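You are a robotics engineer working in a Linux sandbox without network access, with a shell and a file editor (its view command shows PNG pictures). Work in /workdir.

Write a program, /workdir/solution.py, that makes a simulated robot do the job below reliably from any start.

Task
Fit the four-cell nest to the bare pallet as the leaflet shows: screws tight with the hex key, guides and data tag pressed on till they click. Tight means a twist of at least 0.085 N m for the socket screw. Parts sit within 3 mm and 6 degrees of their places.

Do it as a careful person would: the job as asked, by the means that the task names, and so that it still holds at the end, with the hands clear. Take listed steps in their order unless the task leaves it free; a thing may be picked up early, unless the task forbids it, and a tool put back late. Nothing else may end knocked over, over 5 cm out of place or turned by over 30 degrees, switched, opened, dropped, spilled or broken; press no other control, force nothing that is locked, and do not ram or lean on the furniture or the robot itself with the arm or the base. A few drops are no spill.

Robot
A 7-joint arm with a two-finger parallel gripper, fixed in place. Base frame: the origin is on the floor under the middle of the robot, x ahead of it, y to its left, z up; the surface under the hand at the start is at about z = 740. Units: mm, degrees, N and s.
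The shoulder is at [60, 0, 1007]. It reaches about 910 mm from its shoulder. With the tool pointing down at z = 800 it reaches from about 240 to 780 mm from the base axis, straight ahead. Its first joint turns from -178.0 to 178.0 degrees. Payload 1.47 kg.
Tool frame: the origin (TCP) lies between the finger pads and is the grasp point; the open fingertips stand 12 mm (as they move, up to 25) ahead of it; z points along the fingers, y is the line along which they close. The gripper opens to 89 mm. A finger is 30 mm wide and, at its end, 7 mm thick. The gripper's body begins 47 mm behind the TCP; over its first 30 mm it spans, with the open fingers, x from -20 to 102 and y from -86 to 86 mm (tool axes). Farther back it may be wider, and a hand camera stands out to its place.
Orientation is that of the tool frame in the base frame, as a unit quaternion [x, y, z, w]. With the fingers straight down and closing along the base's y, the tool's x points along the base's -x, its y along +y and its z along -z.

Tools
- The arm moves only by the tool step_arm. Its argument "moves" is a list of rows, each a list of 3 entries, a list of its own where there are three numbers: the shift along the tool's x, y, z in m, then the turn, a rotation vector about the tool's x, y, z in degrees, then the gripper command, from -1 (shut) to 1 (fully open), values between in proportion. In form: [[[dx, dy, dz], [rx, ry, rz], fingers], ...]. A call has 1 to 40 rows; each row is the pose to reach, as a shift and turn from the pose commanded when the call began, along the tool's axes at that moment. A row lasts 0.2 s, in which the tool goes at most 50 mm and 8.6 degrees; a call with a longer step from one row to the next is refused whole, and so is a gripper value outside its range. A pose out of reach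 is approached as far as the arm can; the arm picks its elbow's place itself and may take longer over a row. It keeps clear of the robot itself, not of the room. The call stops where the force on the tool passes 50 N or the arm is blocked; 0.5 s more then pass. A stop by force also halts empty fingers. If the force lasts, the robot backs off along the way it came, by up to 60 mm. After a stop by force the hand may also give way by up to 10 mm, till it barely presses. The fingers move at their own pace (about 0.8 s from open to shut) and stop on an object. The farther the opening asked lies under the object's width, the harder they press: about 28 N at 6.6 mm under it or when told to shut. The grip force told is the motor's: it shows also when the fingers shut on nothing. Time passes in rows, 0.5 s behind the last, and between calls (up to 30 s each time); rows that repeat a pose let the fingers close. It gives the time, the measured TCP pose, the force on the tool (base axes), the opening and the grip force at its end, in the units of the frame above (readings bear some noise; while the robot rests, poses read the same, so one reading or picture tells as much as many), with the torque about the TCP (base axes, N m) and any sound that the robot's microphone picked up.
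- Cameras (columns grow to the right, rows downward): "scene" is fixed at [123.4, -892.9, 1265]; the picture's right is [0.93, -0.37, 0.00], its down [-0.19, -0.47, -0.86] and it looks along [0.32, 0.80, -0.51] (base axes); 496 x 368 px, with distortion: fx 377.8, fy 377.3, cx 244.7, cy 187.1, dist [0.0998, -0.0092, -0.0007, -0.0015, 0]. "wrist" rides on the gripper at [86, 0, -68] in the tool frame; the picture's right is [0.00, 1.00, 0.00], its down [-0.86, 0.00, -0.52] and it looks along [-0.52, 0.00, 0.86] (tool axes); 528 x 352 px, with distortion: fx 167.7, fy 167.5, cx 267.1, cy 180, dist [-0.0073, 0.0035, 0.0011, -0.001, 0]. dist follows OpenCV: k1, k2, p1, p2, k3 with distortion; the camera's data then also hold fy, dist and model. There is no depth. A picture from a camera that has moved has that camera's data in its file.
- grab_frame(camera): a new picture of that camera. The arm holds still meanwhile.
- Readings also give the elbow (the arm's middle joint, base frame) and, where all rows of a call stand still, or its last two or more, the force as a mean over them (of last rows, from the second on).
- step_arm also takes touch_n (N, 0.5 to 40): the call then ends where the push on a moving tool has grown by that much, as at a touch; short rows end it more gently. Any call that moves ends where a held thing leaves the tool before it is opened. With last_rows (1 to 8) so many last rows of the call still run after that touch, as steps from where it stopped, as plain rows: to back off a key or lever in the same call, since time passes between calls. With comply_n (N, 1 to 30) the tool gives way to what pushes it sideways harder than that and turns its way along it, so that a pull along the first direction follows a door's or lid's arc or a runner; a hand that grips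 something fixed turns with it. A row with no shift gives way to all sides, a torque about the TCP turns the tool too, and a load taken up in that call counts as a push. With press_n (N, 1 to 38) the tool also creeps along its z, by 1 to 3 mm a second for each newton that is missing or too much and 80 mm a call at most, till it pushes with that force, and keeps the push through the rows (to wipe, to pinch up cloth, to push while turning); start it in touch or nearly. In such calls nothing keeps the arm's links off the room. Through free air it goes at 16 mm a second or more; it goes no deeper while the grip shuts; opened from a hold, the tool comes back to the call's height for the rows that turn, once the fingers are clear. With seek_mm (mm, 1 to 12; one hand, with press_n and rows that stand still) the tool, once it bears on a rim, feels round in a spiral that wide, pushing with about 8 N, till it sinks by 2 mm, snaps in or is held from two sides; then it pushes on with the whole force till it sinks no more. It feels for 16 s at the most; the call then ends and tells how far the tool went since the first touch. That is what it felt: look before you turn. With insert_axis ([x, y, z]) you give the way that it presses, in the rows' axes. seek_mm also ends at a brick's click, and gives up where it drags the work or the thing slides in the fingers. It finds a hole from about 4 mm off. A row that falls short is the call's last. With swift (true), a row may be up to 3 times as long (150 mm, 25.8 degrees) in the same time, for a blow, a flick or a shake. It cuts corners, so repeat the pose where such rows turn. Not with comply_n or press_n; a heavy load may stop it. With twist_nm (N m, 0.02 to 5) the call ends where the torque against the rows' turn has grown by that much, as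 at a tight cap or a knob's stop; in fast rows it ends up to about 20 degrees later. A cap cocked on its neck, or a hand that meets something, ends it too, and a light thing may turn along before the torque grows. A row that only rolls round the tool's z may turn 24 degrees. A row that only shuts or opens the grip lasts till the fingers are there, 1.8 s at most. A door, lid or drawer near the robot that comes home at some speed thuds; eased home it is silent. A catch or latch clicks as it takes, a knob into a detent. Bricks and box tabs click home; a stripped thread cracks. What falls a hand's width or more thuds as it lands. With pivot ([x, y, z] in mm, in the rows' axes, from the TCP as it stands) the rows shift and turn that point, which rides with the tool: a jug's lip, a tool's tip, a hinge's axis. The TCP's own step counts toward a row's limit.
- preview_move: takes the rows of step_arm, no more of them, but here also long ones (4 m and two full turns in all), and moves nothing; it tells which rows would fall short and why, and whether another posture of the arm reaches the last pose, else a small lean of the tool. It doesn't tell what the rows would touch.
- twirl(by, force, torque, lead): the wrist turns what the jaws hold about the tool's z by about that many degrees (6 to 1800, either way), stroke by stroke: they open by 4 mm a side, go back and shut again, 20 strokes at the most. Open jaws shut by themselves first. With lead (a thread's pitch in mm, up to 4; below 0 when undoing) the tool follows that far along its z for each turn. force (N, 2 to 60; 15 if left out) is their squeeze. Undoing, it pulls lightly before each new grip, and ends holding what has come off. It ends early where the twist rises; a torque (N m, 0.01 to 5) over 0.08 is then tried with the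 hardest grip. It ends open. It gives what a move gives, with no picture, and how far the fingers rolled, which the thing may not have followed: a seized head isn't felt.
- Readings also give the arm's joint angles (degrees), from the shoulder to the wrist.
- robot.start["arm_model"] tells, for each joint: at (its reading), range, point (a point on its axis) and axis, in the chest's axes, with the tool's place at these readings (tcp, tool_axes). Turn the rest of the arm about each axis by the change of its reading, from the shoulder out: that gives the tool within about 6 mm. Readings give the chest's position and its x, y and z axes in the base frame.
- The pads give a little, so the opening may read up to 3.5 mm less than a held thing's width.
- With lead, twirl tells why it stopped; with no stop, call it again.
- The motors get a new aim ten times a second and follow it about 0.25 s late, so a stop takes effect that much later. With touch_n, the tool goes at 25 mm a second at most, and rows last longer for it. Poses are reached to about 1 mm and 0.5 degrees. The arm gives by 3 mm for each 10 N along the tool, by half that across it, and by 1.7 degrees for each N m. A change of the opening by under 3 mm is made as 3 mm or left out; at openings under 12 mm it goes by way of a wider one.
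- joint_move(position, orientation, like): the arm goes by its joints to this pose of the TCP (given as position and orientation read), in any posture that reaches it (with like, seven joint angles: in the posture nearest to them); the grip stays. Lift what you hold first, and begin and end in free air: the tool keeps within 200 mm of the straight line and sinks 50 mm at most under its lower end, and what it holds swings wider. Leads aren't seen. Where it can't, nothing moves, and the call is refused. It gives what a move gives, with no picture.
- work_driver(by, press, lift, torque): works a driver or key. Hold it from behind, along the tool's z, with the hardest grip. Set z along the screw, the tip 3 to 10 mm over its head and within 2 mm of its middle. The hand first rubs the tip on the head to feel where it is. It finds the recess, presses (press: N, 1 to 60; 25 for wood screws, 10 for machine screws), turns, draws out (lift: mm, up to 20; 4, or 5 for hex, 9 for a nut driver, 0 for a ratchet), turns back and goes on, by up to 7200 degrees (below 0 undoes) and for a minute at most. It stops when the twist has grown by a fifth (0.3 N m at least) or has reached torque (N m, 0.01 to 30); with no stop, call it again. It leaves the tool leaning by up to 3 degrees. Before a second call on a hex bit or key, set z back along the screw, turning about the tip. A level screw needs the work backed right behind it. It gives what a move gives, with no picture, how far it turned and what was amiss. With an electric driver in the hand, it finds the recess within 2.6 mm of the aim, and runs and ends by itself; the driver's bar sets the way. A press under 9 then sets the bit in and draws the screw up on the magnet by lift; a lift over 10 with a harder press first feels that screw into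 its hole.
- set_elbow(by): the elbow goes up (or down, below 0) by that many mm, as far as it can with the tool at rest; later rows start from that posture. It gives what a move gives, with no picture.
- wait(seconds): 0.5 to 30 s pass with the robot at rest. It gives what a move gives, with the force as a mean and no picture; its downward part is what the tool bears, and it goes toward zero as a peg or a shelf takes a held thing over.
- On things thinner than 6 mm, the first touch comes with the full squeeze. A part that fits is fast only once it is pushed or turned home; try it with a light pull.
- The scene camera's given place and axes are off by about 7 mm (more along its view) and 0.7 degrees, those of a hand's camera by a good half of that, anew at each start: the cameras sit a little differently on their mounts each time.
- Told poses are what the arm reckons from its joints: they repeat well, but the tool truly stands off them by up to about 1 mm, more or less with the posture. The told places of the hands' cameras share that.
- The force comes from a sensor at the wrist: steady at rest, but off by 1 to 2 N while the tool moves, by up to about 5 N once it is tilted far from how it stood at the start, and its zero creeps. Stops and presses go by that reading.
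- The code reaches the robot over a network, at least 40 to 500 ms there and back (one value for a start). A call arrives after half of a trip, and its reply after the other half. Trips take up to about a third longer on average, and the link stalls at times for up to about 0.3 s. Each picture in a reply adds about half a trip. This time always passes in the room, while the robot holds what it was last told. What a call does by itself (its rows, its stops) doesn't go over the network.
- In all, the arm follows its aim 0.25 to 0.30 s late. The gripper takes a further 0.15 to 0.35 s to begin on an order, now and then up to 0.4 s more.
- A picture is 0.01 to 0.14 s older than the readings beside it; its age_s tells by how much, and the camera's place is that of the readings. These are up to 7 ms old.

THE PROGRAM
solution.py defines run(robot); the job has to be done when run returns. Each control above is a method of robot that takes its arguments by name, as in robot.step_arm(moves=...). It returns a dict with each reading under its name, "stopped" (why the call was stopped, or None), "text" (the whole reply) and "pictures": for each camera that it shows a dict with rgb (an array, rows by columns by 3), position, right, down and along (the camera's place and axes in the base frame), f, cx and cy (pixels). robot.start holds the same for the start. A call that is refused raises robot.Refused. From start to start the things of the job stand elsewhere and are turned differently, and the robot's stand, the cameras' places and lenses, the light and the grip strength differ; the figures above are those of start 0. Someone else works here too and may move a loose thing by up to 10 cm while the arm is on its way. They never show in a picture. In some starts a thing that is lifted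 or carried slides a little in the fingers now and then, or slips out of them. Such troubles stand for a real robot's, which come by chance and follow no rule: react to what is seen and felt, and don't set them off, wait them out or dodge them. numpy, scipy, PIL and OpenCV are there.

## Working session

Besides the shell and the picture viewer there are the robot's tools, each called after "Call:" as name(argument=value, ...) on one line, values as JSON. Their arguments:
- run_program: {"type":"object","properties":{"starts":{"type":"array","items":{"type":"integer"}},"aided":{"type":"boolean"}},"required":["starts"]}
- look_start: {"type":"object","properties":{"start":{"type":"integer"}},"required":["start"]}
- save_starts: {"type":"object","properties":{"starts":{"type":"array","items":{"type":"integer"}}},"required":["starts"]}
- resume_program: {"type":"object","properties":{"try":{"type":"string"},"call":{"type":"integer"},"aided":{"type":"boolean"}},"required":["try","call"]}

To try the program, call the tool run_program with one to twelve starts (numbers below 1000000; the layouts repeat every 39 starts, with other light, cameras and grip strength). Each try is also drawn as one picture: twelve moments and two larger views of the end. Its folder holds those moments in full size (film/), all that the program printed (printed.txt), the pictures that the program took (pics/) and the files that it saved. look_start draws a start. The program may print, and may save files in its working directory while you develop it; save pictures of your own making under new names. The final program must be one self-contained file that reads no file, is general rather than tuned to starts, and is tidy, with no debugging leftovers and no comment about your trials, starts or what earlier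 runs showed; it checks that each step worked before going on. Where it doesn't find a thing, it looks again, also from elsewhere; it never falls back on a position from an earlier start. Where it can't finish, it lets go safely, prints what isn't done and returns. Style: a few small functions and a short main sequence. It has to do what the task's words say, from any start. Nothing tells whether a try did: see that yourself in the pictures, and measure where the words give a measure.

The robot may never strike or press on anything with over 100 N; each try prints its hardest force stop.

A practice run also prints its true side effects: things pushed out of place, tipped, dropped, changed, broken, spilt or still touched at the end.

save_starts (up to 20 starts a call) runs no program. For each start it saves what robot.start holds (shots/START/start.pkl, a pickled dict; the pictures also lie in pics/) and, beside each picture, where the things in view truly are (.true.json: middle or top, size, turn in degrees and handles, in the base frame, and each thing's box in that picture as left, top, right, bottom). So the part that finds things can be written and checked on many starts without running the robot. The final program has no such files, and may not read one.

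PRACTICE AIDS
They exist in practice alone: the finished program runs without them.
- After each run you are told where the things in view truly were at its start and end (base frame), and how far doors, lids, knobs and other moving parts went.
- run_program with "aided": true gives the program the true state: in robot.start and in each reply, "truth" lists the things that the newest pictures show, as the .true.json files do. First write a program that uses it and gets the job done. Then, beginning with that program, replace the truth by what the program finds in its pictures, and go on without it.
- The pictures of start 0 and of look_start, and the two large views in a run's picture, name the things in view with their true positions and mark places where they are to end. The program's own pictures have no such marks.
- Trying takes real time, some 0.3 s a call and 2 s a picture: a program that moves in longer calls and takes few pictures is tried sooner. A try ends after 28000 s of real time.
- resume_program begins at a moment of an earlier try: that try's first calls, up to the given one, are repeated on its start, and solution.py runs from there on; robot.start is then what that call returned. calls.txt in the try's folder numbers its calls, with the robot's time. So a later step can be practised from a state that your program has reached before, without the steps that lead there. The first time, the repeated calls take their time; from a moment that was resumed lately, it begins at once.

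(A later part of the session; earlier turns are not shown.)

```bash
cd /workdir && cat src/a_geometry.py src/b_models.py src/c_kinematics.py src/d_camera.py
```

```text
"""Fit the four-cell nest to the bare pallet.

The hand camera is calibrated on the pallet's holes and finds the loose parts. Each part is
grasped so that one turn of the hand brings it to its place; where that is not possible it is
first laid down in a better pose. Lengths are in mm, angles in degrees, poses are 4 x 4 matrices
in the robot's base frame.
"""
import contextlib
import itertools
from dataclasses import dataclass

import cv2
import numpy as np
from scipy.optimize import least_squares
from scipy.spatial.transform import Rotation

X, Y, Z = np.eye(3)


class Trouble(Exception):
    """A step did not work; it may be tried again."""


class Stuck(Exception):
    """A step cannot be done."""


# ---------------------------------------------------------------- geometry

def pose(place=(0, 0, 0), axes=None):
    T = np.eye(4)
    T[:3, 3] = place
    if axes is not None:
        T[:3, :3] = axes
    return T


def turn(rotvec):
    return pose(axes=Rotation.from_rotvec(rotvec, degrees=True).as_matrix())


def nudged(T, step):
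    """T shifted by step[:3] and turned about its own origin by step[3:], in base axes."""
    return pose(T[:3, 3] + step[:3], turn(step[3:6])[:3, :3] @ T[:3, :3])


def raised(T, height):
    return pose((0, 0, height)) @ T


def apply(T, points):
    return np.asarray(points, float) @ T[:3, :3].T + T[:3, 3]


def inverse(T):
    return np.linalg.inv(T)


def unit(v):
    return v / np.linalg.norm(v, axis=-1, keepdims=True)


def distance(a, b):
    return np.linalg.norm(np.subtract(a, b), axis=-1)


def heading(v):
    return np.degrees(np.arctan2(v[..., 1], v[..., 0]))


def angle_between(a, b):
    return np.degrees(np.arccos(np.clip(np.sum(a * b, axis=-1), -1, 1)))


def wrapped(angle):
    return (angle + 180) % 360 - 180


def rotation_between(A, B):
    """The rotation vector, in A's axes, that turns pose A's axes into pose B's."""
    return Rotation.from_matrix(A[:3, :3].T @ B[:3, :3]).as_rotvec(degrees=True)


def tool_axes(side, tilt=0.0):
    """Fingers down, the camera towards the heading `side`, leaning towards the camera by `tilt`."""
    return turn(Z * side) @ pose(axes=np.diag([1.0, -1.0, -1.0])) @ turn(-Y * tilt)


@dataclass
class Boxes:
    """Oriented boxes: poses (..., n, 4, 4) and half sizes (n, 3)."""
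    poses: np.ndarray
    halves: np.ndarray

    @staticmethod
    def of(*extents):
        """From (x0, x1, y0, y1, z0, z1) extents."""
        limits = np.array(extents, float).reshape(-1, 3, 2)
        poses = np.array([pose(middle) for middle in limits.mean(2)]).reshape(-1, 4, 4)
        return Boxes(poses, np.abs(limits[..., 1] - limits[..., 0]) / 2)

    def __add__(self, other):
        return Boxes(np.concatenate([self.poses, other.poses]), np.concatenate([self.halves, other.halves]))

    def at(self, T):
        return Boxes(T[..., None, :, :] @ self.poses, self.halves)

    def grown(self, by):
        return Boxes(self.poses, self.halves + by)

    def above(self, height):
        """Those of the boxes that stand higher."""
        higher = self.poses[:, 2, 3] + np.sum(np.abs(self.poses[:, 2, :3]) * self.halves, 1) > height
        return Boxes(self.poses[higher], self.halves[higher])

    def gap(self, fixed, enough=30.0):
        """Clearance to the fixed boxes, by separating axes, for each leading index of the poses."""
        lead, count = self.poses.shape[:-3], len(self.halves)
        if len(self.poses) > 150 and lead:
            return np.concatenate([Boxes(self.poses[i:i + 150], self.halves).gap(fixed, enough)
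                                   for i in range(0, len(self.poses), 150)])
        poses = self.poses.reshape(-1, 4, 4)
        halves = np.tile(self.halves, (len(poses) // count, 1))
        offsets = np.einsum('abj,bjk->abk', poses[:, None, :3, 3] - fixed.poses[:, :3, 3], fixed.poses[:, :3, :3])
        outside = np.linalg.norm(np.maximum(np.abs(offsets) - fixed.halves, 0), axis=2)
        a, b = np.nonzero(outside - np.linalg.norm(halves, axis=1)[:, None] < enough)
        R = fixed.poses[b, :3, :3].transpose(0, 2, 1) @ poses[a, :3, :3]
        t, ha, hb, Q = offsets[a, b], halves[a], fixed.halves[b], np.abs(R)
        gaps = np.maximum((np.abs(t) - hb - np.einsum('nij,nj->ni', Q, ha)).max(1),
                          (np.abs(np.einsum('ni,nij->nj', t, R)) - ha - np.einsum('ni,nij->nj', hb, Q)).max(1))
        for i, j in itertools.product(range(3), repeat=2):
            k, l, m, n = (i + 1) % 3, (i + 2) % 3, (j + 1) % 3, (j + 2) % 3
            apart = (np.abs(t[:, l] * R[:, k, j] - t[:, k] * R[:, l, j]) - hb[:, k] * Q[:, l, j]
                     - hb[:, l] * Q[:, k, j] - ha[:, m] * Q[:, i, n] - ha[:, n] * Q[:, i, m])
            norm = np.sqrt(np.maximum(1 - R[:, i, j] ** 2, 1e-9))
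            gaps = np.where(norm > 0.05, np.maximum(gaps, apart / norm), gaps)
        least = np.full(len(poses) // count, enough)
        np.minimum.at(least, a // count, gaps)
        return least.reshape(lead)

    def top(self, points):
        """The height of the highest box under each point; the boxes are taken as level."""
        heights = np.full(points.shape[:-1], -np.inf)
        for T, half in zip(self.poses, self.halves):
            inside = (np.abs((points - T[:3, 3])[..., :2] @ T[:2, :2]) <= half[:2]).all(-1)
            heights[inside] = np.maximum(heights[inside], T[2, 3] + half[2])
        return heights

    def ray_hits(self, eye, ends):
        """For each ray from eye to an end: the fraction of its length at which it meets a box."""
        start = np.einsum('bj,bjk->bk', eye - self.poses[:, :3, 3], self.poses[:, :3, :3])
        way = np.einsum('nj,bjk->nbk', ends - eye, self.poses[:, :3, :3])
        way = np.where(np.abs(way) < 1e-9, 1e-9, way)
        one, other = (-self.halves - start) / way, (self.halves - start) / way
        enter, leave = np.minimum(one, other).max(2), np.maximum(one, other).min(2)
        return np.where((enter < leave) & (enter > 0), enter, np.inf).min(1, initial=np.inf)


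# ---------------------------------------------------------------- the hand

FULL_OPENING = 88.9
PAD_HALF_WIDTH = 15.2


def fingertip(opening):
    """How far the fingertips stand ahead of the TCP; they swing on 55 mm links."""
    return np.sqrt(55.0 ** 2 - (opening / 2 - 9) ** 2) - 29.9


def finger_boxes(narrow, wide=None):
    """The room that the fingers take while they move between two openings."""
    wide = narrow if wide is None else wide
    tip = max(fingertip(narrow), fingertip(wide))
    back = min(fingertip(narrow), fingertip(wide))
    extents = []
    for s in (-1, 1):
        extents += [(-PAD_HALF_WIDTH, PAD_HALF_WIDTH, s * narrow / 2, s * (wide / 2 + 7), back - 40, tip),
                    (-11, 11, s * narrow / 2, s * (wide / 2 + 13), back - 40, tip - 8),
                    (-15, 15, s * narrow / 2, s * (wide / 2 + 22), back - 55, tip - 38),
                    (-8, 8, s * 20, s * (wide / 2 + 43), -100, tip - 50)]
    return Boxes.of(*extents)


PALM = Boxes.of((-23, 23, -52, 52, -75, -46), (-31, 31, -52, 52, -115, -75))
HAND_BODY = (PALM + Boxes.of((-39, 39, -52, 52, -150, -115), (-50, 50, -50, 50, -290, -150),
                             (-57, -30, -22, 22, -118, -79))
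             + Boxes.of((-13, 13, -20, 20, -13, 13), (-70, 0, -8, 8, -7, 7)).at(pose((89, 0, -80)) @ turn(-Y * 31)))


def hand_boxes(narrow, wide=None):
    return finger_boxes(narrow, wide) + HAND_BODY


# ---------------------------------------------------------------- the station

# Pallet frame: origin in the middle of its top, x towards the coding holes, the 4 CELLS hole at -y.
BENCH_TOP = 740.0
PALLET_HEIGHT = 30.0
RAIL_HEIGHT = 22.0
SCREW_HOLES = [(108, 45), (-108, 45), (108, -45), (-108, -45)]
POST_HOLES = [(71, 45), (-71, 45), (71, -45), (-71, -45)]
RAIL_PLACES = [(0, 45), (0, -45)]
GUIDE_PLACES = [(0, 85.5), (0, -85.5)]
FOUR_CELL_HOLE = (180, -40)
TAG_STUD = (-180, 0)
PALLET_DOTS = np.array([(x, y, 0, 3) for x, y in SCREW_HOLES] + [(180, y, 0, 4) for y in (-40, 0, 40)], float)
PALLET_BODY = Boxes.of((-219, 219, -120, 120, -30, 0), (-223, 223, -124, 124, -30, -14))
PALLET_PINS = Boxes.of(*[(x - r, x + r, y - r, y + r, 0, top) for x, y, r, top in
                         [(x, y, 4, 12) for x in (-30, 30) for _, y in RAIL_PLACES]
                         + [(x, y, 3, 10) for x in (-18, 18) for _, y in GUIDE_PLACES] + [(*TAG_STUD, 4, 8)]])

# Rack frame: origin on the bench under the key's stand, axes like the pallet's.
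RACK_DOTS = np.array([(x, y, 18, r) for x in (-100, -55) for y, r in ((25, 4.2), (-20, 4.2), (-65, 3.1), (-110, 3.1))]
                     + [(0, -100, 18, 4.2)], float)
RACK_BODY = Boxes.of((-130, 40, -140, 60, 0, 4), (-118, -37, -128, 43, 0, 18),
                     (-15, 15, -115, -85, 0, 18), (-15, 15, -15, 15, 0, 40))
KEY_STAND = pose((0, 0, 56)) @ turn(Z * 90)
STAND_DEPTH = 36.0


# Leaflet frame: origin in the middle of the board's lower edge, y backwards.
LEAFLET_BOXES = (Boxes.of((-213, 213, -3, 8, 0, 300)).at(turn(-X * 26.8))
                 + Boxes.of((-213, 213, 0, 196, 0, 6), (-213, 213, 70, 196, 0, 130)))


# ---------------------------------------------------------------- the parts

def block(*profile):
    """The corners of a body with the given (half length, half width, z) sections."""
    return np.array([(s * x, t * y, z) for x, y, z in profile for s in (-1, 1) for t in (-1, 1)], float)


def turned(*profile):
    """Points on a round body with the given (radius, z) corners."""
    angles = np.radians(np.arange(0, 360, 15))
    return np.array([(r * np.cos(a), r * np.sin(a), z) for r, z in profile for a in angles])


@dataclass(eq=False)
class Kind:
    """A kind of part. Its frame has the origin in the middle, and z up when it is fitted."""
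    name: str
    solids: list            # convex pieces
    shown: int              # so many of the pieces have the kind's colour
    hues: tuple             # None for black
    mix: tuple              # weights of red, green and blue that make it stand out
    rests: list             # turns that lay it down stably
    seat: float             # the middle's height over the face that it is fitted on
    is_round: bool = True

    def __post_init__(self):
        self.points = np.vstack(self.solids)
        self.boxes = Boxes.of(*[np.c_[s.min(0), s.max(0)].ravel() for s in self.solids])
        self.size = np.ptp(self.points, axis=0).max()
        self.rests = [raised(T, -apply(T, self.points)[:, 2].min()) for T in map(turn, self.rests)]


UPRIGHT, LYING, ON_END, INVERTED = 0 * X, 90 * X, 90 * Y, 180 * X
RAIL = Kind('rail', [block((122, 14, -11), (122, 14, 11))], 1, None, (1, 0, 0), [UPRIGHT, LYING], 11, False)
GUIDE = Kind('side guide', [block((32, 9, -20), (32, 9, 16), (28.3, 5.3, 20))], 1, (97, 112), (-1, 0, 1), [UPRIGHT, LYING, ON_END], 20, False)
TAG = Kind('data tag', [turned((15.5, -8), (16, -7), (16, 6.5), (14.5, 8))], 1, (11, 22), (1, 0, -1), [UPRIGHT, LYING], 8)
PEG = Kind('coding peg', [turned((10, -7), (10, 15), (7.3, 19)), turned((4, -19), (4, -7))], 1, (23, 33), (0, 1, -1),
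           [UPRIGHT, LYING, INVERTED], 7)
POST = Kind('stop post', [turned((7.3, -5.5), (8, -4.5), (8, 11.3), (5.7, 16)), turned((4, -16), (4, -6))], 1, (34, 52), (0, 1, -1),
            [UPRIGHT, LYING, INVERTED], 4)
SCREW = Kind('screw', [turned((5, 11), (5, 17)), turned((2.4, -17), (3, -16), (3, 11))], 2, None, (-0.3, -0.4, -0.3),
             [85.5 * X, INVERTED], -11)
KEY = Kind('hex key', [block((36, 5.5, 34), (32.5, 9, 34), (36, 5.5, 49.5), (32.5, 9, 49.5), (33.5, 3, 52), (30, 6.5, 52)),
                       turned((2.0, -52), (2.6, -51), (2.6, 34))], 1, (166, 184), (1, -1, 0), [UPRIGHT, 86 * X], 52, False)
KEY_SHAFT = Kind('shaft', KEY.solids[1:], 1, None, SCREW.mix, [], 52)
KEY_TIP = (0, 0, -52)
RAIL_DOTS = np.array([(s * x, 0, 11, r) for s in (-1, 1) for x, r in ((108, 3.3), (71, 4), (30, 4))], float)


@dataclass(eq=False)
class Part:
    kind: Kind
    pose: np.ndarray
    match: float = 1.0      # how well the pictures agree with it, from 0 to 1

    @property
    def place(self):
        return self.pose[:3, 3]

    def boxes(self):
        return self.kind.boxes.at(self.pose)

    def is_standing_key(self):
        return self.kind is KEY and self.pose[2, 2] > 0.95


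# ---------------------------------------------------------------- kinematics

class Kinematics:
    """The arm's model, for many postures at once."""

    def __init__(self, start):
        model = start['arm_model']
        chest = pose(start['chest position'], np.array(start['chest axes']).T)
        self.zero = np.array(model['at'])
        self.limits = np.array(model['range']) + [4, -4]
        self.points = apply(chest, model['point'])
        self.axes = unit(np.array(model['axis']) @ chest[:3, :3].T)
        self.tool = chest @ pose(model['tcp'], Rotation.from_matrix(np.array(model['tool_axes']).T).as_matrix())
        self.shoulder = self.points[1]

    def forward(self, q):
        """Tool poses, and a point on and the direction of each joint's axis."""
        T = np.tile(np.eye(4), (len(q), 1, 1))
        points, axes = [], []
        for i, (point, axis) in enumerate(zip(self.points, self.axes)):
            points.append(T[:, :3, :3] @ point + T[:, :3, 3])
            axes.append(T[:, :3, :3] @ axis)
            K = np.cross(np.eye(3), axis)
            angle = np.radians(q[:, i] - self.zero[i])[:, None, None]
            step = np.tile(np.eye(4), (len(q), 1, 1))
            step[:, :3, :3] += np.sin(angle) * K + (1 - np.cos(angle)) * (K @ K)
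            step[:, :3, 3] = point - step[:, :3, :3] @ point
            T = T @ step
        return T @ self.tool, np.stack(points, 1), np.stack(axes, 1)

    def solve(self, goals, seeds=None):
        """Elbow-up postures for the goals, and their strain; it is infinite where out of reach."""
        goals = np.reshape(goals, (-1, 4, 4))
        if seeds is None:
            bearing = heading(goals[:, :3, 3] - 200 * goals[:, :3, 2] - self.shoulder)
            seeds = np.tile([0.0, 10, 0, 110, 0, 60, 0], (len(goals), 1))
            seeds[:, 0], seeds[:, 6] = bearing, wrapped(bearing - heading(goals[:, :3, 1]) - 90)
        q = np.array(np.broadcast_to(seeds, (len(goals), 7)))
        for step in range(24):
            tool, points, axes = self.forward(q)
            spin = Rotation.from_matrix(goals[:, :3, :3] @ tool[:, :3, :3].transpose(0, 2, 1)).as_rotvec()
            error = np.hstack([goals[:, :3, 3] - tool[:, :3, 3], 250 * spin])
            J = np.concatenate([np.cross(axes, tool[:, None, :3, 3] - points), 250 * axes], 2).transpose(0, 2, 1)
            wish = -np.radians(q) * [0, 0, 0.3, 0, 0.05, 0, 0] * (step < 16)
            missing = error - np.einsum('nij,nj->ni', J, wish)
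            damped = J @ J.transpose(0, 2, 1) + 100 * np.eye(6)
            change = wish + np.einsum('nij,ni->nj', J, np.linalg.solve(damped, missing[..., None])[..., 0])
            q += np.degrees(change / np.maximum(1, np.abs(change).max(1, keepdims=True) / 0.4))
            q[:, :6] = np.clip(q[:, :6], *self.limits[:6].T)
        q[:, 6] = wrapped(q[:, 6])
        room = np.minimum(q - self.limits[:, 0], self.limits[:, 1] - q).min(1)
        stretch = distance(points[:, 5], self.shoulder)
        strain = np.maximum(0, 1 - room / 20) + np.maximum(0, (stretch - 590) / 40) + np.maximum(0, 1 - np.abs(q[:, 5]) / 15)
        return q, np.where((np.linalg.norm(error, axis=1) < 1) & (room >= 0) & (stretch < 641), strain, np.inf)

    def wrist_boxes(self, q):
        """Cubes round the wrist and the forearm."""
        points = self.forward(q)[1]
        poses = np.tile(np.eye(4), (len(q), 2, 1, 1))
        poses[:, 0, :3, 3] = points[:, 5]
        poses[:, 1, :3, 3] = 0.65 * points[:, 5] + 0.35 * points[:, 3]
        return Boxes(poses, np.full((2, 3), 55.0))


# ---------------------------------------------------------------- pictures

class View:
    """One picture of the hand camera, with the place that it was taken from."""

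    def __init__(self, picture, opening, read_tool):
        self.rgb = picture['rgb'].astype(np.float32)
        self.smooth = cv2.GaussianBlur(self.rgb, (0, 0), 0.55)
        axes = np.array([picture['right'], picture['down'], picture['along']]).T
        self.told = self.camera = pose(picture['position'], Rotation.from_matrix(axes).as_matrix())
        self.focal = np.array([picture['f'], picture.get('fy', picture['f'])])
        self.centre = np.array([picture['cx'], picture['cy']])
        self.distortion = np.array(picture.get('dist', np.zeros(5)), float)
        self.opening, self.read_tool = opening, read_tool
        self.tool = self.hand = None
        self.images = {}

    def locate(self, mount, correction):
        """Take the told mount of the camera and the correction to it into account."""
        self.camera = self.told @ correction
        self.tool = self.told @ inverse(mount)
        self.hand = (finger_boxes(self.opening) + PALM).grown(1.5).at(self.tool)
        return self

    @property
    def eye(self):
        return self.camera[:3, 3]

    def project(self, points, camera=None):
        camera = self.camera if camera is None else camera
        local = (points - camera[:3, 3]) @ camera[:3, :3]
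        x, y = np.moveaxis(np.clip(local[..., :2] / np.maximum(local[..., 2:], 1e-3), -3, 3), -1, 0)
        k1, k2, p1, p2, k3 = self.distortion
        r = x * x + y * y
        gain = 1 + r * (k1 + r * (k2 + r * k3))
        bent = [x * gain + 2 * p1 * x * y + p2 * (r + 2 * x * x), y * gain + p1 * (r + 2 * y * y) + 2 * p2 * x * y]
        return np.stack(bent, -1) * self.focal + self.centre

    def rays(self, pixels):
        K = np.array([[self.focal[0], 0, self.centre[0]], [0, self.focal[1], self.centre[1]], [0, 0, 1]])
        flat = cv2.undistortPoints(np.reshape(pixels, (-1, 1, 2)).astype(float), K, self.distortion)[:, 0]
        return unit(np.c_[flat, np.ones(len(flat))]) @ self.camera[:3, :3].T

    def on_level(self, pixels, height):
        rays = self.rays(pixels)
        return self.eye + rays * ((height - self.eye[2]) / np.minimum(rays[:, 2], -1e-3))[:, None]

    def shows(self, points, obstacles=None):
        """Which points are inside the picture, and hidden by neither the hand nor the obstacles."""
        pixels = self.project(points)
        inside = (pixels > 2).all(1) & (pixels < np.array(self.rgb.shape[1::-1]) - 3).all(1)
        blockers = self.hand if obstacles is None else self.hand + obstacles
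        return inside & (blockers.ray_hits(self.eye, points) > 0.995)

    def image(self, mix):
        """A weighted sum of the colour channels."""
        if mix not in self.images:
            self.images[mix] = self.smooth @ np.float32(mix)
        return self.images[mix]

    def mask(self, hues):
        """Where the picture has a strong colour of these hues or, without hues, is black on a lighter ground."""
        if hues not in self.images:
            if hues is None:
                grey = self.image(GREY)
                found = grey < 0.55 * cv2.morphologyEx(grey, cv2.MORPH_CLOSE, np.ones((21, 21)))
            else:
                hue, strength, light = cv2.split(cv2.cvtColor(self.smooth / 255, cv2.COLOR_RGB2HSV))
                found = ((hue / 2 - hues[0]) % 180 < hues[1] - hues[0] + 1) & (strength > 0.4) & (light > 0.15)
            self.images[hues] = np.pad(np.float32(found[1:-1, 1:-1]), 1)
        return self.images[hues]


GREY = (1 / 3, 1 / 3, 1 / 3)


def sample(image, pixels, method=cv2.INTER_LINEAR):
    """The image's values at a two-dimensional array of pixel positions."""
    return cv2.remap(image, pixels.astype(np.float32), None, method, borderMode=cv2.BORDER_REPLICATE)


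def measure_dot(view, frame, dot, search):
    """The pixel at the middle of a dark hole that is expected at dot = (x, y, z, radius), or None."""
    radius, cell = dot[3], 0.4
    ticks = np.arange(-(search + radius + 4), search + radius + 4, cell)
    grid = np.stack([*np.meshgrid(ticks, ticks), np.zeros((len(ticks),) * 2)], -1)
    patch = sample(view.image(GREY), view.project(apply(frame, grid + dot[:3])), cv2.INTER_CUBIC)
    smooth = cv2.GaussianBlur(patch, (0, 0), radius / 2 / cell)
    middle = grid.reshape(-1, 3)[np.where(distance(grid, 0) < search, smooth, np.inf).argmin()]
    for _ in range(3):
        r = distance(grid, middle)
        ring = (r > radius + 2.5) & (r < radius + 4)
        terms = grid + Z
        darkness = 1 - patch / np.maximum(terms @ np.linalg.lstsq(terms[ring], patch[ring], rcond=None)[0], 1)
        depth = np.percentile(darkness[r < radius], 80)
        if depth < 0.25 or darkness[ring].std() > 0.12 * depth:
            return None
        weight = np.clip((darkness / depth - 0.15) / 0.6, 0, 1) * (r < radius + 2.5)
        middle = np.tensordot(weight, grid, 2) / weight.sum()
    if abs(np.sqrt(weight.sum() / np.pi) * cell - radius) > 1.0:
        return None
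    return view.project(apply(frame, dot[:3] + middle))


def measure_dots(view, frame, dots, search=3.0, obstacles=None):
    """The holes of a pattern that the view shows: their places in the frame, and their pixels."""
    shown = view.shows(apply(frame, dots[:, :3] + Z), obstacles)
    pairs = [(dot[:3], measure_dot(view, frame, dot, search)) for dot in dots[shown]]
    pairs = [pair for pair in pairs if pair[1] is not None]
    return np.reshape([p[0] for p in pairs], (-1, 3)), np.reshape([p[1] for p in pairs], (-1, 2))


def dark_spots(view, height):
    """Places on a level where the picture has a small dark spot on a lighter ground."""
    grey = view.image(GREY)
    ground = cv2.morphologyEx(grey, cv2.MORPH_CLOSE, cv2.getStructuringElement(cv2.MORPH_ELLIPSE, (13, 13)))
    _, _, stats, middles = cv2.connectedComponentsWithStats(((grey < 0.7 * ground) & (ground > 70)).astype(np.uint8))
    middles = middles[1:][stats[1:, 2:4].max(1) < 16]
    if not len(middles):
        return np.zeros((0, 3))
    places = view.on_level(middles, height)
    return places[distance(places, view.eye) < 700]


def aligned(view, frame, dots, reach=25.0):
    """The frame, shifted so that as many of its holes as possible fall on the view's dark spots."""
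    places = apply(frame, dots[:, :3])
    shifts = (dark_spots(view, places[0, 2])[:, None] - places).reshape(-1, 3)
    shifts = shifts[distance(shifts, 0) < reach]
    agree = distance(shifts[:, None], shifts) < 3.5
    if agree.sum(1).max(initial=0) < 3:
        return frame
    return pose(shifts[agree[agree.sum(1).argmax()]].mean(0)) @ frame


def find_pattern(spots, dots, height, spare, tolerance=4.0):
    """The level frame, at that height, that lays the pattern on the spots with few holes to spare."""
    model, found = dots[:, 0] + 1j * dots[:, 1], spots[:, 0] + 1j * spots[:, 1]
    best, best_cost = None, np.inf
    pairs = sorted(itertools.combinations(range(len(model)), 2), key=lambda p: -abs(model[p[0]] - model[p[1]]))
    for i, j in pairs[:10]:
        spans = found[None] - found[:, None]
        a, b = np.nonzero(np.abs(np.abs(spans) / abs(model[j] - model[i]) - 1) < 0.04)
        laid = found[a, None] + (spans[a, b] / (model[j] - model[i]))[:, None] * (model - model[i])
        for guess in laid:
            misses = np.abs(guess[:, None] - found)
            near = misses.min(1) < tolerance
            cost = np.minimum(misses.min(1), tolerance).sum() + tolerance * (~near).sum()
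            if (~near).sum() <= spare and cost < best_cost:
                best, best_cost = (model[near], found[misses.argmin(1)[near]]), cost
    if best is None:
        return None
    spin = np.angle(np.vdot(best[0] - best[0].mean(), best[1] - best[1].mean()))
    origin = best[1].mean() - np.exp(1j * spin) * best[0].mean()
    return pose((origin.real, origin.imag, height)) @ turn(Z * np.degrees(spin))
```

```bash
cd /workdir && cat src/e_finding.py src/f_arm.py
```

```text
# ---------------------------------------------------------------- finding parts in pictures

CELL = 2.0
EDGE_BIAS = 0.25    # pixels by which blur makes a part look smaller


def yielding(shifts=(), turns=(), lever=0 * Z):
    """The stiffness of a part that can shift along some axes and turn about others, lever away from its middle."""
    motions = np.array([4 * np.r_[axis, 0, 0, 0] for axis in shifts]
                       + [7 * np.r_[np.radians(np.cross(lever, axis)), axis] for axis in turns])
    return inverse(motions.T @ motions + 1e-5 * np.eye(6))


FREE = yielding((X, Y, Z), (X, Y, Z))
RESTING = yielding((X, Y), (Z,))


def outline(view, kind, T, obstacles):
    """The visible points of the part's outline, and the outline's normals there in the picture."""
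    hulls, points, normals = [], [], []
    for solid in kind.solids[:kind.shown]:
        corners = apply(T, solid)
        pixels = np.float32(view.project(corners))
        order = cv2.convexHull(pixels, returnPoints=False)[:, 0]
        after = np.roll(order, -1)
        sides = pixels[after] - pixels[order]
        ends = np.cumsum(distance(sides, 0) + 1e-6)
        along = (np.arange(48) + 0.5) / 48 * ends[-1]
        i = np.searchsorted(ends, along)
        back = ((ends[i] - along) / (distance(sides[i], 0) + 1e-6))[:, None]
        points.append(back * corners[order[i]] + (1 - back) * corners[after[i]])
        normals.append(unit(sides[i] + 1e-9) @ [[0, -1], [1, 0]])
        hulls.append(pixels[order])
    points, normals = np.vstack(points), np.vstack(normals)
    keep = view.shows(points + 1.5 * unit(view.eye - T[:3, 3]) + Z, obstacles)
    if len(hulls) > 1:
        beside = view.project(points) + normals
        keep &= [all(cv2.pointPolygonTest(hull, tuple(p), False) < 0 for hull in hulls) for p in beside]
    return points[keep], normals[keep]


def edges(view, kind, T, obstacles, reach):
    """Along the outline: how it moves with the pose, how far off the picture's edge is, and how clear that is."""
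    points, normals = outline(view, kind, T, obstacles)
    if len(points) < 12:
        return np.zeros((0, 6)), np.zeros(0), np.zeros(0), np.zeros(0)
    pixels = view.project(points)
    slopes = np.stack([np.sum((view.project(points + axis) - pixels) * normals, 1) for axis in (X, Y, Z)], 1)
    scale = np.median(distance(slopes, 0))
    span = max(2.0, reach * scale)
    steps = np.arange(-np.ceil(span) - 2, np.ceil(span) + 2.1, 0.5)
    profile = sample(view.smooth, pixels[:, None] + steps[:, None] * normals[:, None], cv2.INTER_CUBIC).clip(0)
    likeness = np.log(profile + 8) @ kind.mix
    leaves = np.clip((likeness[:, :-6] - likeness[:, 6:] - 0.1) / 0.25, 0, 1)
    change, steps = distance(profile[:, 2:-4], profile[:, 4:-2]), steps[3:-3] + EDGE_BIAS
    best = (leaves * change * np.exp(-0.5 * (steps / span) ** 2))[:, 1:-1].argmax(1) + 1
    before, peak, after = (change[np.arange(len(best)), best + k] for k in (-1, 0, 1))
    offsets = steps[best] + np.clip(0.25 * (before - after) / np.minimum(before - 2 * peak + after, -1e-9), -0.5, 0.5)
    clear = leaves[np.arange(len(best)), best]
    motion = np.hstack([slopes, np.radians(np.cross(points - T[:3, 3], slopes))])
    return motion, offsets, clear, np.exp(-(offsets / (0.5 + 0.7 * scale)) ** 2)


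def fit_outline(kind, T, views, obstacles, stiffness, reaches=(6, 4, 3, 2, 1.5)):
    """The part whose outline lies best on the pictures' edges, starting from the pose T."""
    for reach in reaches:
        found = [edges(view, kind, T, obstacles, reach) for view in views]
        if kind is KEY:
            handle = Boxes(KEY.boxes.poses[:1], KEY.boxes.halves[:1]).at(T)
            found += [edges(view, KEY_SHAFT, T, obstacles + handle, reach) for view in views]
        motion, offsets, clear, near = map(np.concatenate, zip(*found))
        step = np.zeros(6)
        for _ in range(3):
            weighted = motion.T * (clear / (1 + ((offsets - motion @ step) / (0.4 * reach)) ** 2))
            step = np.linalg.solve(weighted @ motion + stiffness, weighted @ offsets)
        T = nudged(T, step)
    return Part(kind, T, np.sum(clear * near) / (len(near) + 6))


def best_views(views, kind, T, obstacles, count=4):
    """The views that show most of the part from nearest by."""
    worth = [len(outline(view, kind, T, obstacles)[0]) / distance(view.eye, T[:3, 3]) for view in views]
    return [views[i] for i in np.argsort(worth)[::-1][:count]]


def agreement(kind, views, points, obstacles):
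    """For a map of points: the share of the views that see the kind's colour there."""
    votes = np.array([sample(view.mask(kind.hues), view.project(points)) for view in views])
    likely = votes.sum(0) > 0.5
    shown = np.array([view.shows(points[likely], obstacles) for view in views])
    share = np.zeros(likely.shape, np.float32)
    share[likely] = (votes[:, likely] * shown).sum(0) / (shown.sum(0) + 0.3)
    return share


def footprint(kind, T):
    """A filter that answers 1 to the part's shape from above, and less to larger shapes."""
    middle = int(kind.size * 0.7 / CELL) + 5
    inside = np.zeros((2 * middle + 1,) * 2, np.uint8)
    for solid in kind.solids[:kind.shown]:
        corners = apply(T, solid)[:, :2]
        corners = ((corners - unit(corners - corners.mean(0))) / CELL + middle) * 16
        cv2.fillConvexPoly(inside, cv2.convexHull(np.int32(corners)), 1, shift=4)
    ring = cv2.dilate(inside, np.ones((7, 7))) - cv2.dilate(inside, np.ones((3, 3)))
    return np.float32(inside / inside.sum() - 0.6 * ring / ring.sum())


def settle(kind, guesses, views, supports, obstacles):
    """The best fit from resting poses; a leaning pose is taken only where it is clearly better."""
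    views = best_views(views, kind, guesses[0], obstacles)
    fits = sorted((fit_outline(kind, T, views, obstacles, RESTING) for T in guesses), key=lambda part: -part.match)
    if fits[0].match > 0.3 and len(views) > 1:
        for part in fits[:2]:
            fits.append(fit_outline(kind, part.pose, views, obstacles, FREE, (4, 3, 2, 1.5, 1.5)))
            fits[-1].match -= 0.06
    for part in fits:
        may_be_in_hole = part.pose[2, 2] > 0.85
        points = apply(part.pose, kind.solids[0] if may_be_in_hole else kind.points)
        sunk = (supports.grown([-2.5, -2.5, 0]).top(points) - points[:, 2]).max()
        if sunk > 2.5 or part.boxes().gap(obstacles) > 3.5:
            part.match = 0.0
        part.pose = raised(part.pose, max(0.0, sunk))
    return max(fits, key=lambda part: part.match)


def find_coloured(kind, count, views, ground, supports, obstacles):
    """Up to count parts of a kind on the ground, a map of points in rows along y and columns along x."""
    frame = turn(Z * heading(ground[0, 1] - ground[0, 0]))
    share = agreement(kind, views, ground + Z * (4 if kind.hues is None else 13), obstacles)
    laid = [[turn(Z * yaw) @ rest for yaw in range(0, 15 if kind.is_round and abs(rest[2, 2]) > 0.9 else 360, 15)]
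            for rest in kind.rests]
    answers = [np.array([cv2.filter2D(share, -1, footprint(kind, T)) for T in poses]) for poses in laid]
    best = np.max([answer.max(0) for answer in answers], 0)
    parts = []
    for _ in range(count + 8):
        if best.max() < 0.3 or sum(part.match > 0.65 for part in parts) >= count:
            break
        away = distance(ground[..., :2], ground.reshape(-1, 3)[best.argmax(), :2])
        near = away < 0.4 * kind.size
        guesses = []
        for poses, answer in zip(laid, answers):
            i, j = np.unravel_index(answer[:, near].argmax(), (len(poses), near.sum()))
            guesses += [pose(ground[near][j]) @ frame @ poses[k] for k in {i, (i + len(poses) // 2) % len(poses)}]
        part = settle(kind, guesses, views, supports, obstacles)
        best[away < 0.3 * kind.size] = 0
        if part.match > 0.45 and all(part.boxes().gap(other.boxes()) > -4 for other in parts):
            parts.append(part)
            covered = cv2.convexHull(np.int32(apply(inverse(pose(ground[0, 0]) @ frame) @ part.pose, kind.points)[:, :2] / CELL))
            covered = cv2.dilate(cv2.fillConvexPoly(np.zeros(best.shape), covered, 1), np.ones((5, 5))) > 0
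            for answer in answers + [best]:
                answer[..., covered] = 0
    return sorted(parts, key=lambda part: -part.match)[:count]


def fit_rail(T, views, obstacles):
    """The rail whose holes lie best on those in the pictures, starting from the pose T."""
    for search in (8.0, 3.0):
        seen = [(view, *measure_dots(view, T, RAIL_DOTS, search, obstacles)) for view in views]

        def misfit(step):
            errors = [(view.project(apply(nudged(T, step), points)) - pixels).ravel() for view, points, pixels in seen]
            return np.concatenate(errors + [step * [0.01, 0.01, 0.1, 0.3, 0.3, 0.01]])

        fit = least_squares(misfit, np.zeros(6), loss='soft_l1', f_scale=0.4)
        T = nudged(T, fit.x)
    holes = {tuple(point) for _, points, _ in seen for point in points}
    return Part(RAIL, T, len(holes) / 6 * (np.median(np.abs(fit.fun)) < 0.7))


def find_rails(count, views, levels, obstacles):
    """Up to count rails that lie on one of the levels."""
    rails = []
    for level, view in itertools.product(levels, views):
        spots = dark_spots(view, level + RAIL_HEIGHT)
        while len(rails) < count:
            for rail in rails:
                spots = spots[np.abs(apply(inverse(rail.pose), spots)[:, :2] / [130, 20]).max(1) > 1]
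            T = find_pattern(spots, RAIL_DOTS, level + RAIL.seat, spare=1, tolerance=2.5)
            rail = None if T is None else fit_rail(T, best_views(views, RAIL, T, obstacles), obstacles)
            if rail is None or rail.match < 0.8 or any(rail.boxes().gap(other.boxes()) < -3 for other in rails):
                break
            rails.append(rail)
    return rails


def find_leaflet(views, ground):
    """The leaflet's pose, from where its lower edge ends the green mat."""
    green = np.zeros(ground.shape[:2], np.float32)
    for view in views:
        light = view.image(GREY)
        mat = np.pad(np.float32((view.image((-1, 1, 0)) > 0.13 * light) & (light > 40))[1:-1, 1:-1], 1)
        green = np.maximum(green, sample(mat, view.project(ground)))
    middle = 130
    x, y = np.meshgrid(*[np.arange(-middle, middle + 1) * CELL] * 2)
    best = (0, None)
    for yaw in np.arange(-25, 25.1, 0.5):
        along, back = np.moveaxis(np.stack([x, y], -1) @ turn(Z * yaw)[:2, :2], -1, 0)
        depth = np.minimum(210 - np.abs(along), back)
        rim = np.float32(-np.sign(depth) * (np.abs(depth) < 10) * (back < 60))
        answer = cv2.filter2D(green, -1, 2 * rim / np.abs(rim).sum())
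        if answer.max() > best[0]:
            place = ground.reshape(-1, 3)[answer.argmax()]
            best = (answer.max(), pose(place) @ turn(Z * (yaw + heading(ground[0, 1] - ground[0, 0]))))
    return best[1] if best[0] > 0.55 else None


# ---------------------------------------------------------------- moving the arm

GIVE = 0.3      # mm by which the arm gives to each newton along the tool
DETOURS = [apply(turn(Z * side), (aside, 0, up)) for up in (50, 110, 180, 260)
           for aside, side in [(0, 0)] + [(up * 0.7, side) for side in range(0, 360, 60)]]


class Dropped(Trouble):
    """The held thing has left the fingers."""


class Refused(Trouble):
    """The robot would not make a move."""


class Arm:
    """The robot, moved by poses in the base frame."""

    def __init__(self, robot):
        self.robot = robot
        self.model = Kinematics(robot.start)
        self.clicks = 0
        self.take(robot.start)
        self.aim = self.tool
        self.opening = FULL_OPENING
        self.load = None        # the held part, with its pose in the tool's frame
        self.held_width = 0.0
        self.mount = inverse(self.tool) @ View(robot.start['pictures']['wrist'], self.width, self.tool).told
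        self.correction = np.eye(4)

    def take(self, reply):
        self.tool = pose(reply['position'], Rotation.from_quat(reply['orientation']).as_matrix())
        self.joints = np.array(reply['joint angles'], float)
        self.width = reply['width']
        self.force = np.array(reply['wrist_force'], float)
        self.twist = reply['moment'][2]
        self.clicks += any(line.startswith('heard') and ('snap' in line or 'click' in line) for line in reply['text'].split('\n'))
        return reply['stopped']

    def call(self, control, **arguments):
        """Run one of the robot's controls; returns why it stopped, or None."""
        try:
            stopped = self.take(getattr(self.robot, control)(**arguments))
        except self.robot.Refused as refusal:
            raise Refused(f'{control} was refused: {refusal}') from None
        if stopped:
            self.aim = self.tool
        if self.load is not None and self.width < self.held_width - 3:
            self.load = None
            raise Dropped('it slipped out of the fingers')
        return stopped

    def row(self, goal):
        return [(apply(inverse(self.aim), goal[:3, 3]) / 1000).tolist(), rotation_between(self.aim, goal).tolist(),
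                float(np.clip(2 * self.opening / FULL_OPENING - 1, -1, 1))]

    def rows(self, goals, stride):
        rows, last = [], self.aim
        for goal in goals:
            spin = rotation_between(last, goal)
            count = int(max(distance(goal[:3, 3], last[:3, 3]) / stride, np.linalg.norm(spin) / 8)) + 1
            for part in np.arange(1, count + 1) / count:
                place = last[:3, 3] + part * (goal[:3, 3] - last[:3, 3])
                rows.append(self.row(pose(place, (last @ turn(spin * part))[:3, :3])))
            last = goal
        return rows

    def move(self, *goals, stride=40.0, touch=None):
        """Go through the goals on straight lines. Returns False where it stopped at a touch."""
        rows = self.rows(goals, stride)
        self.aim = goals[-1]
        stopped = self.call('step_arm', moves=rows, **({'touch_n': touch} if touch else {}))
        if stopped and 'as much as was asked' not in stopped:
            raise Trouble(f'the arm stopped: {stopped}')
        return not stopped

    def rise(self, height, stride=40.0):
        self.move(raised(self.aim, height), stride=stride)

    def grip(self, opening):
        self.opening = opening
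        self.call('step_arm', moves=[self.row(self.aim)])

    def press(self, force, seconds=1.0, **options):
        self.rub([self.aim] * round(seconds * 5), force, **options)

    def rub(self, tools, force, **options):
        """Go through the tool poses, one a row, while pushing straight down with a force."""
        stopped = self.call('step_arm', moves=[self.row(tool) for tool in tools], press_n=force,
                            insert_axis=(-Z @ self.aim[:3, :3]).tolist(), **options)
        if stopped or 'seek_mm' in options:
            self.aim = self.tool
        else:
            self.aim = raised(tools[-1], self.tool[2, 3] - GIVE * force - tools[-1][2, 3])
        return stopped

    def look(self):
        picture = self.robot.grab_frame(camera='wrist')['pictures']['wrist']
        return View(picture, self.width, self.tool).locate(self.mount, self.correction)

    def body(self):
        hand = hand_boxes(self.width)
        return hand if self.load is None else hand + self.load.boxes()

    def clearance(self, q, obstacles):
        """How far hand, load and wrist keep from the obstacles in each posture."""
        return np.minimum(self.body().at(self.model.forward(q)[0]).gap(obstacles),
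                          self.model.wrist_boxes(q).gap(obstacles))

    def free_above(self, tool, joints, obstacles):
        """How far straight above the tool pose the hand has room to swing, and the posture there."""
        heights = np.arange(0, 121, 10.0)
        q, strain = self.model.solve([raised(tool, height) for height in heights], joints)
        q[0], strain[0] = joints, 0
        room = self.clearance(q, obstacles)
        open_way = np.logical_and.accumulate(np.isfinite(strain) & (room > min(room[0], 2) - 1))
        i = np.where(open_way, np.minimum(room, 12) - heights / 100, -np.inf).argmax()
        return heights[i], q[i]

    def route(self, joints, obstacles):
        """Postures that lead to the given one, round the obstacles."""
        ends = np.array([self.joints, joints])
        margin = min(16.0, self.clearance(ends, obstacles).min() - 3)

        def is_clear(a, b):
            return self.clearance(np.linspace(a, b, int(np.abs(b - a).max() / 3) + 4), obstacles).min() >= margin

        if is_clear(*ends):
            return [joints]
        detours = []
        for end, tool in zip(ends, self.model.forward(ends)[0]):
            q, strain = self.model.solve([pose(shift) @ tool for shift in DETOURS], end)
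            detours.append([(0, end)] + [(np.linalg.norm(shift) + 40 * cost, stop) for shift, stop, cost
                                         in zip(DETOURS, q, strain) if np.isfinite(cost) and is_clear(end, stop)])
        for (first, a), (second, b) in sorted(itertools.product(*detours), key=lambda way: way[0][0] + way[1][0])[:300]:
            if is_clear(a, b):
                return [stop for length, stop in ((first, a), (second, b)) if length] + [joints]
        raise Trouble('there is no clear way')

    def swing(self, joints, goal=None):
        """Go by the joints, in halves where the tool would swing far out or sink."""
        tools = self.model.forward(np.linspace(self.joints, joints, 13))[0]
        places = tools[:, :3, 3]
        if (distance(places, np.linspace(places[0], places[-1], 13)).max() > 120
                or places[:, 2].min() < places[[0, -1], 2].min() - 30):
            self.swing((self.joints + joints) / 2)
            return self.swing(joints, goal)
        self.aim = tools[-1] if goal is None else goal
        try:
            stopped = self.call('joint_move', position=self.aim[:3, 3].tolist(), like=joints.tolist(),
                                orientation=Rotation.from_matrix(self.aim[:3, :3]).as_quat().tolist())
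        except Refused:
            self.aim = self.tool
            if np.abs(joints - self.joints).max() < 20:
                raise
            self.swing((self.joints + joints) / 2)
            return self.swing(joints, goal)
        if stopped:
            raise Trouble(f'the arm stopped: {stopped}')

    def travel(self, goal, obstacles, joints=None):
        if joints is None:
            (joints,), (strain,) = self.model.solve(goal)
            if not np.isfinite(strain):
                raise Trouble('the pose is out of reach')
        departure, _ = self.free_above(self.aim, self.joints, obstacles)
        if departure > 0:
            self.rise(departure, stride=20)
        arrival, joints = self.free_above(goal, joints, obstacles)
        *over, _ = self.route(joints, obstacles)
        for stop in over:
            self.swing(stop)
        self.swing(joints, raised(goal, arrival))
        if arrival > 0:
            self.move(goal, stride=20)
```

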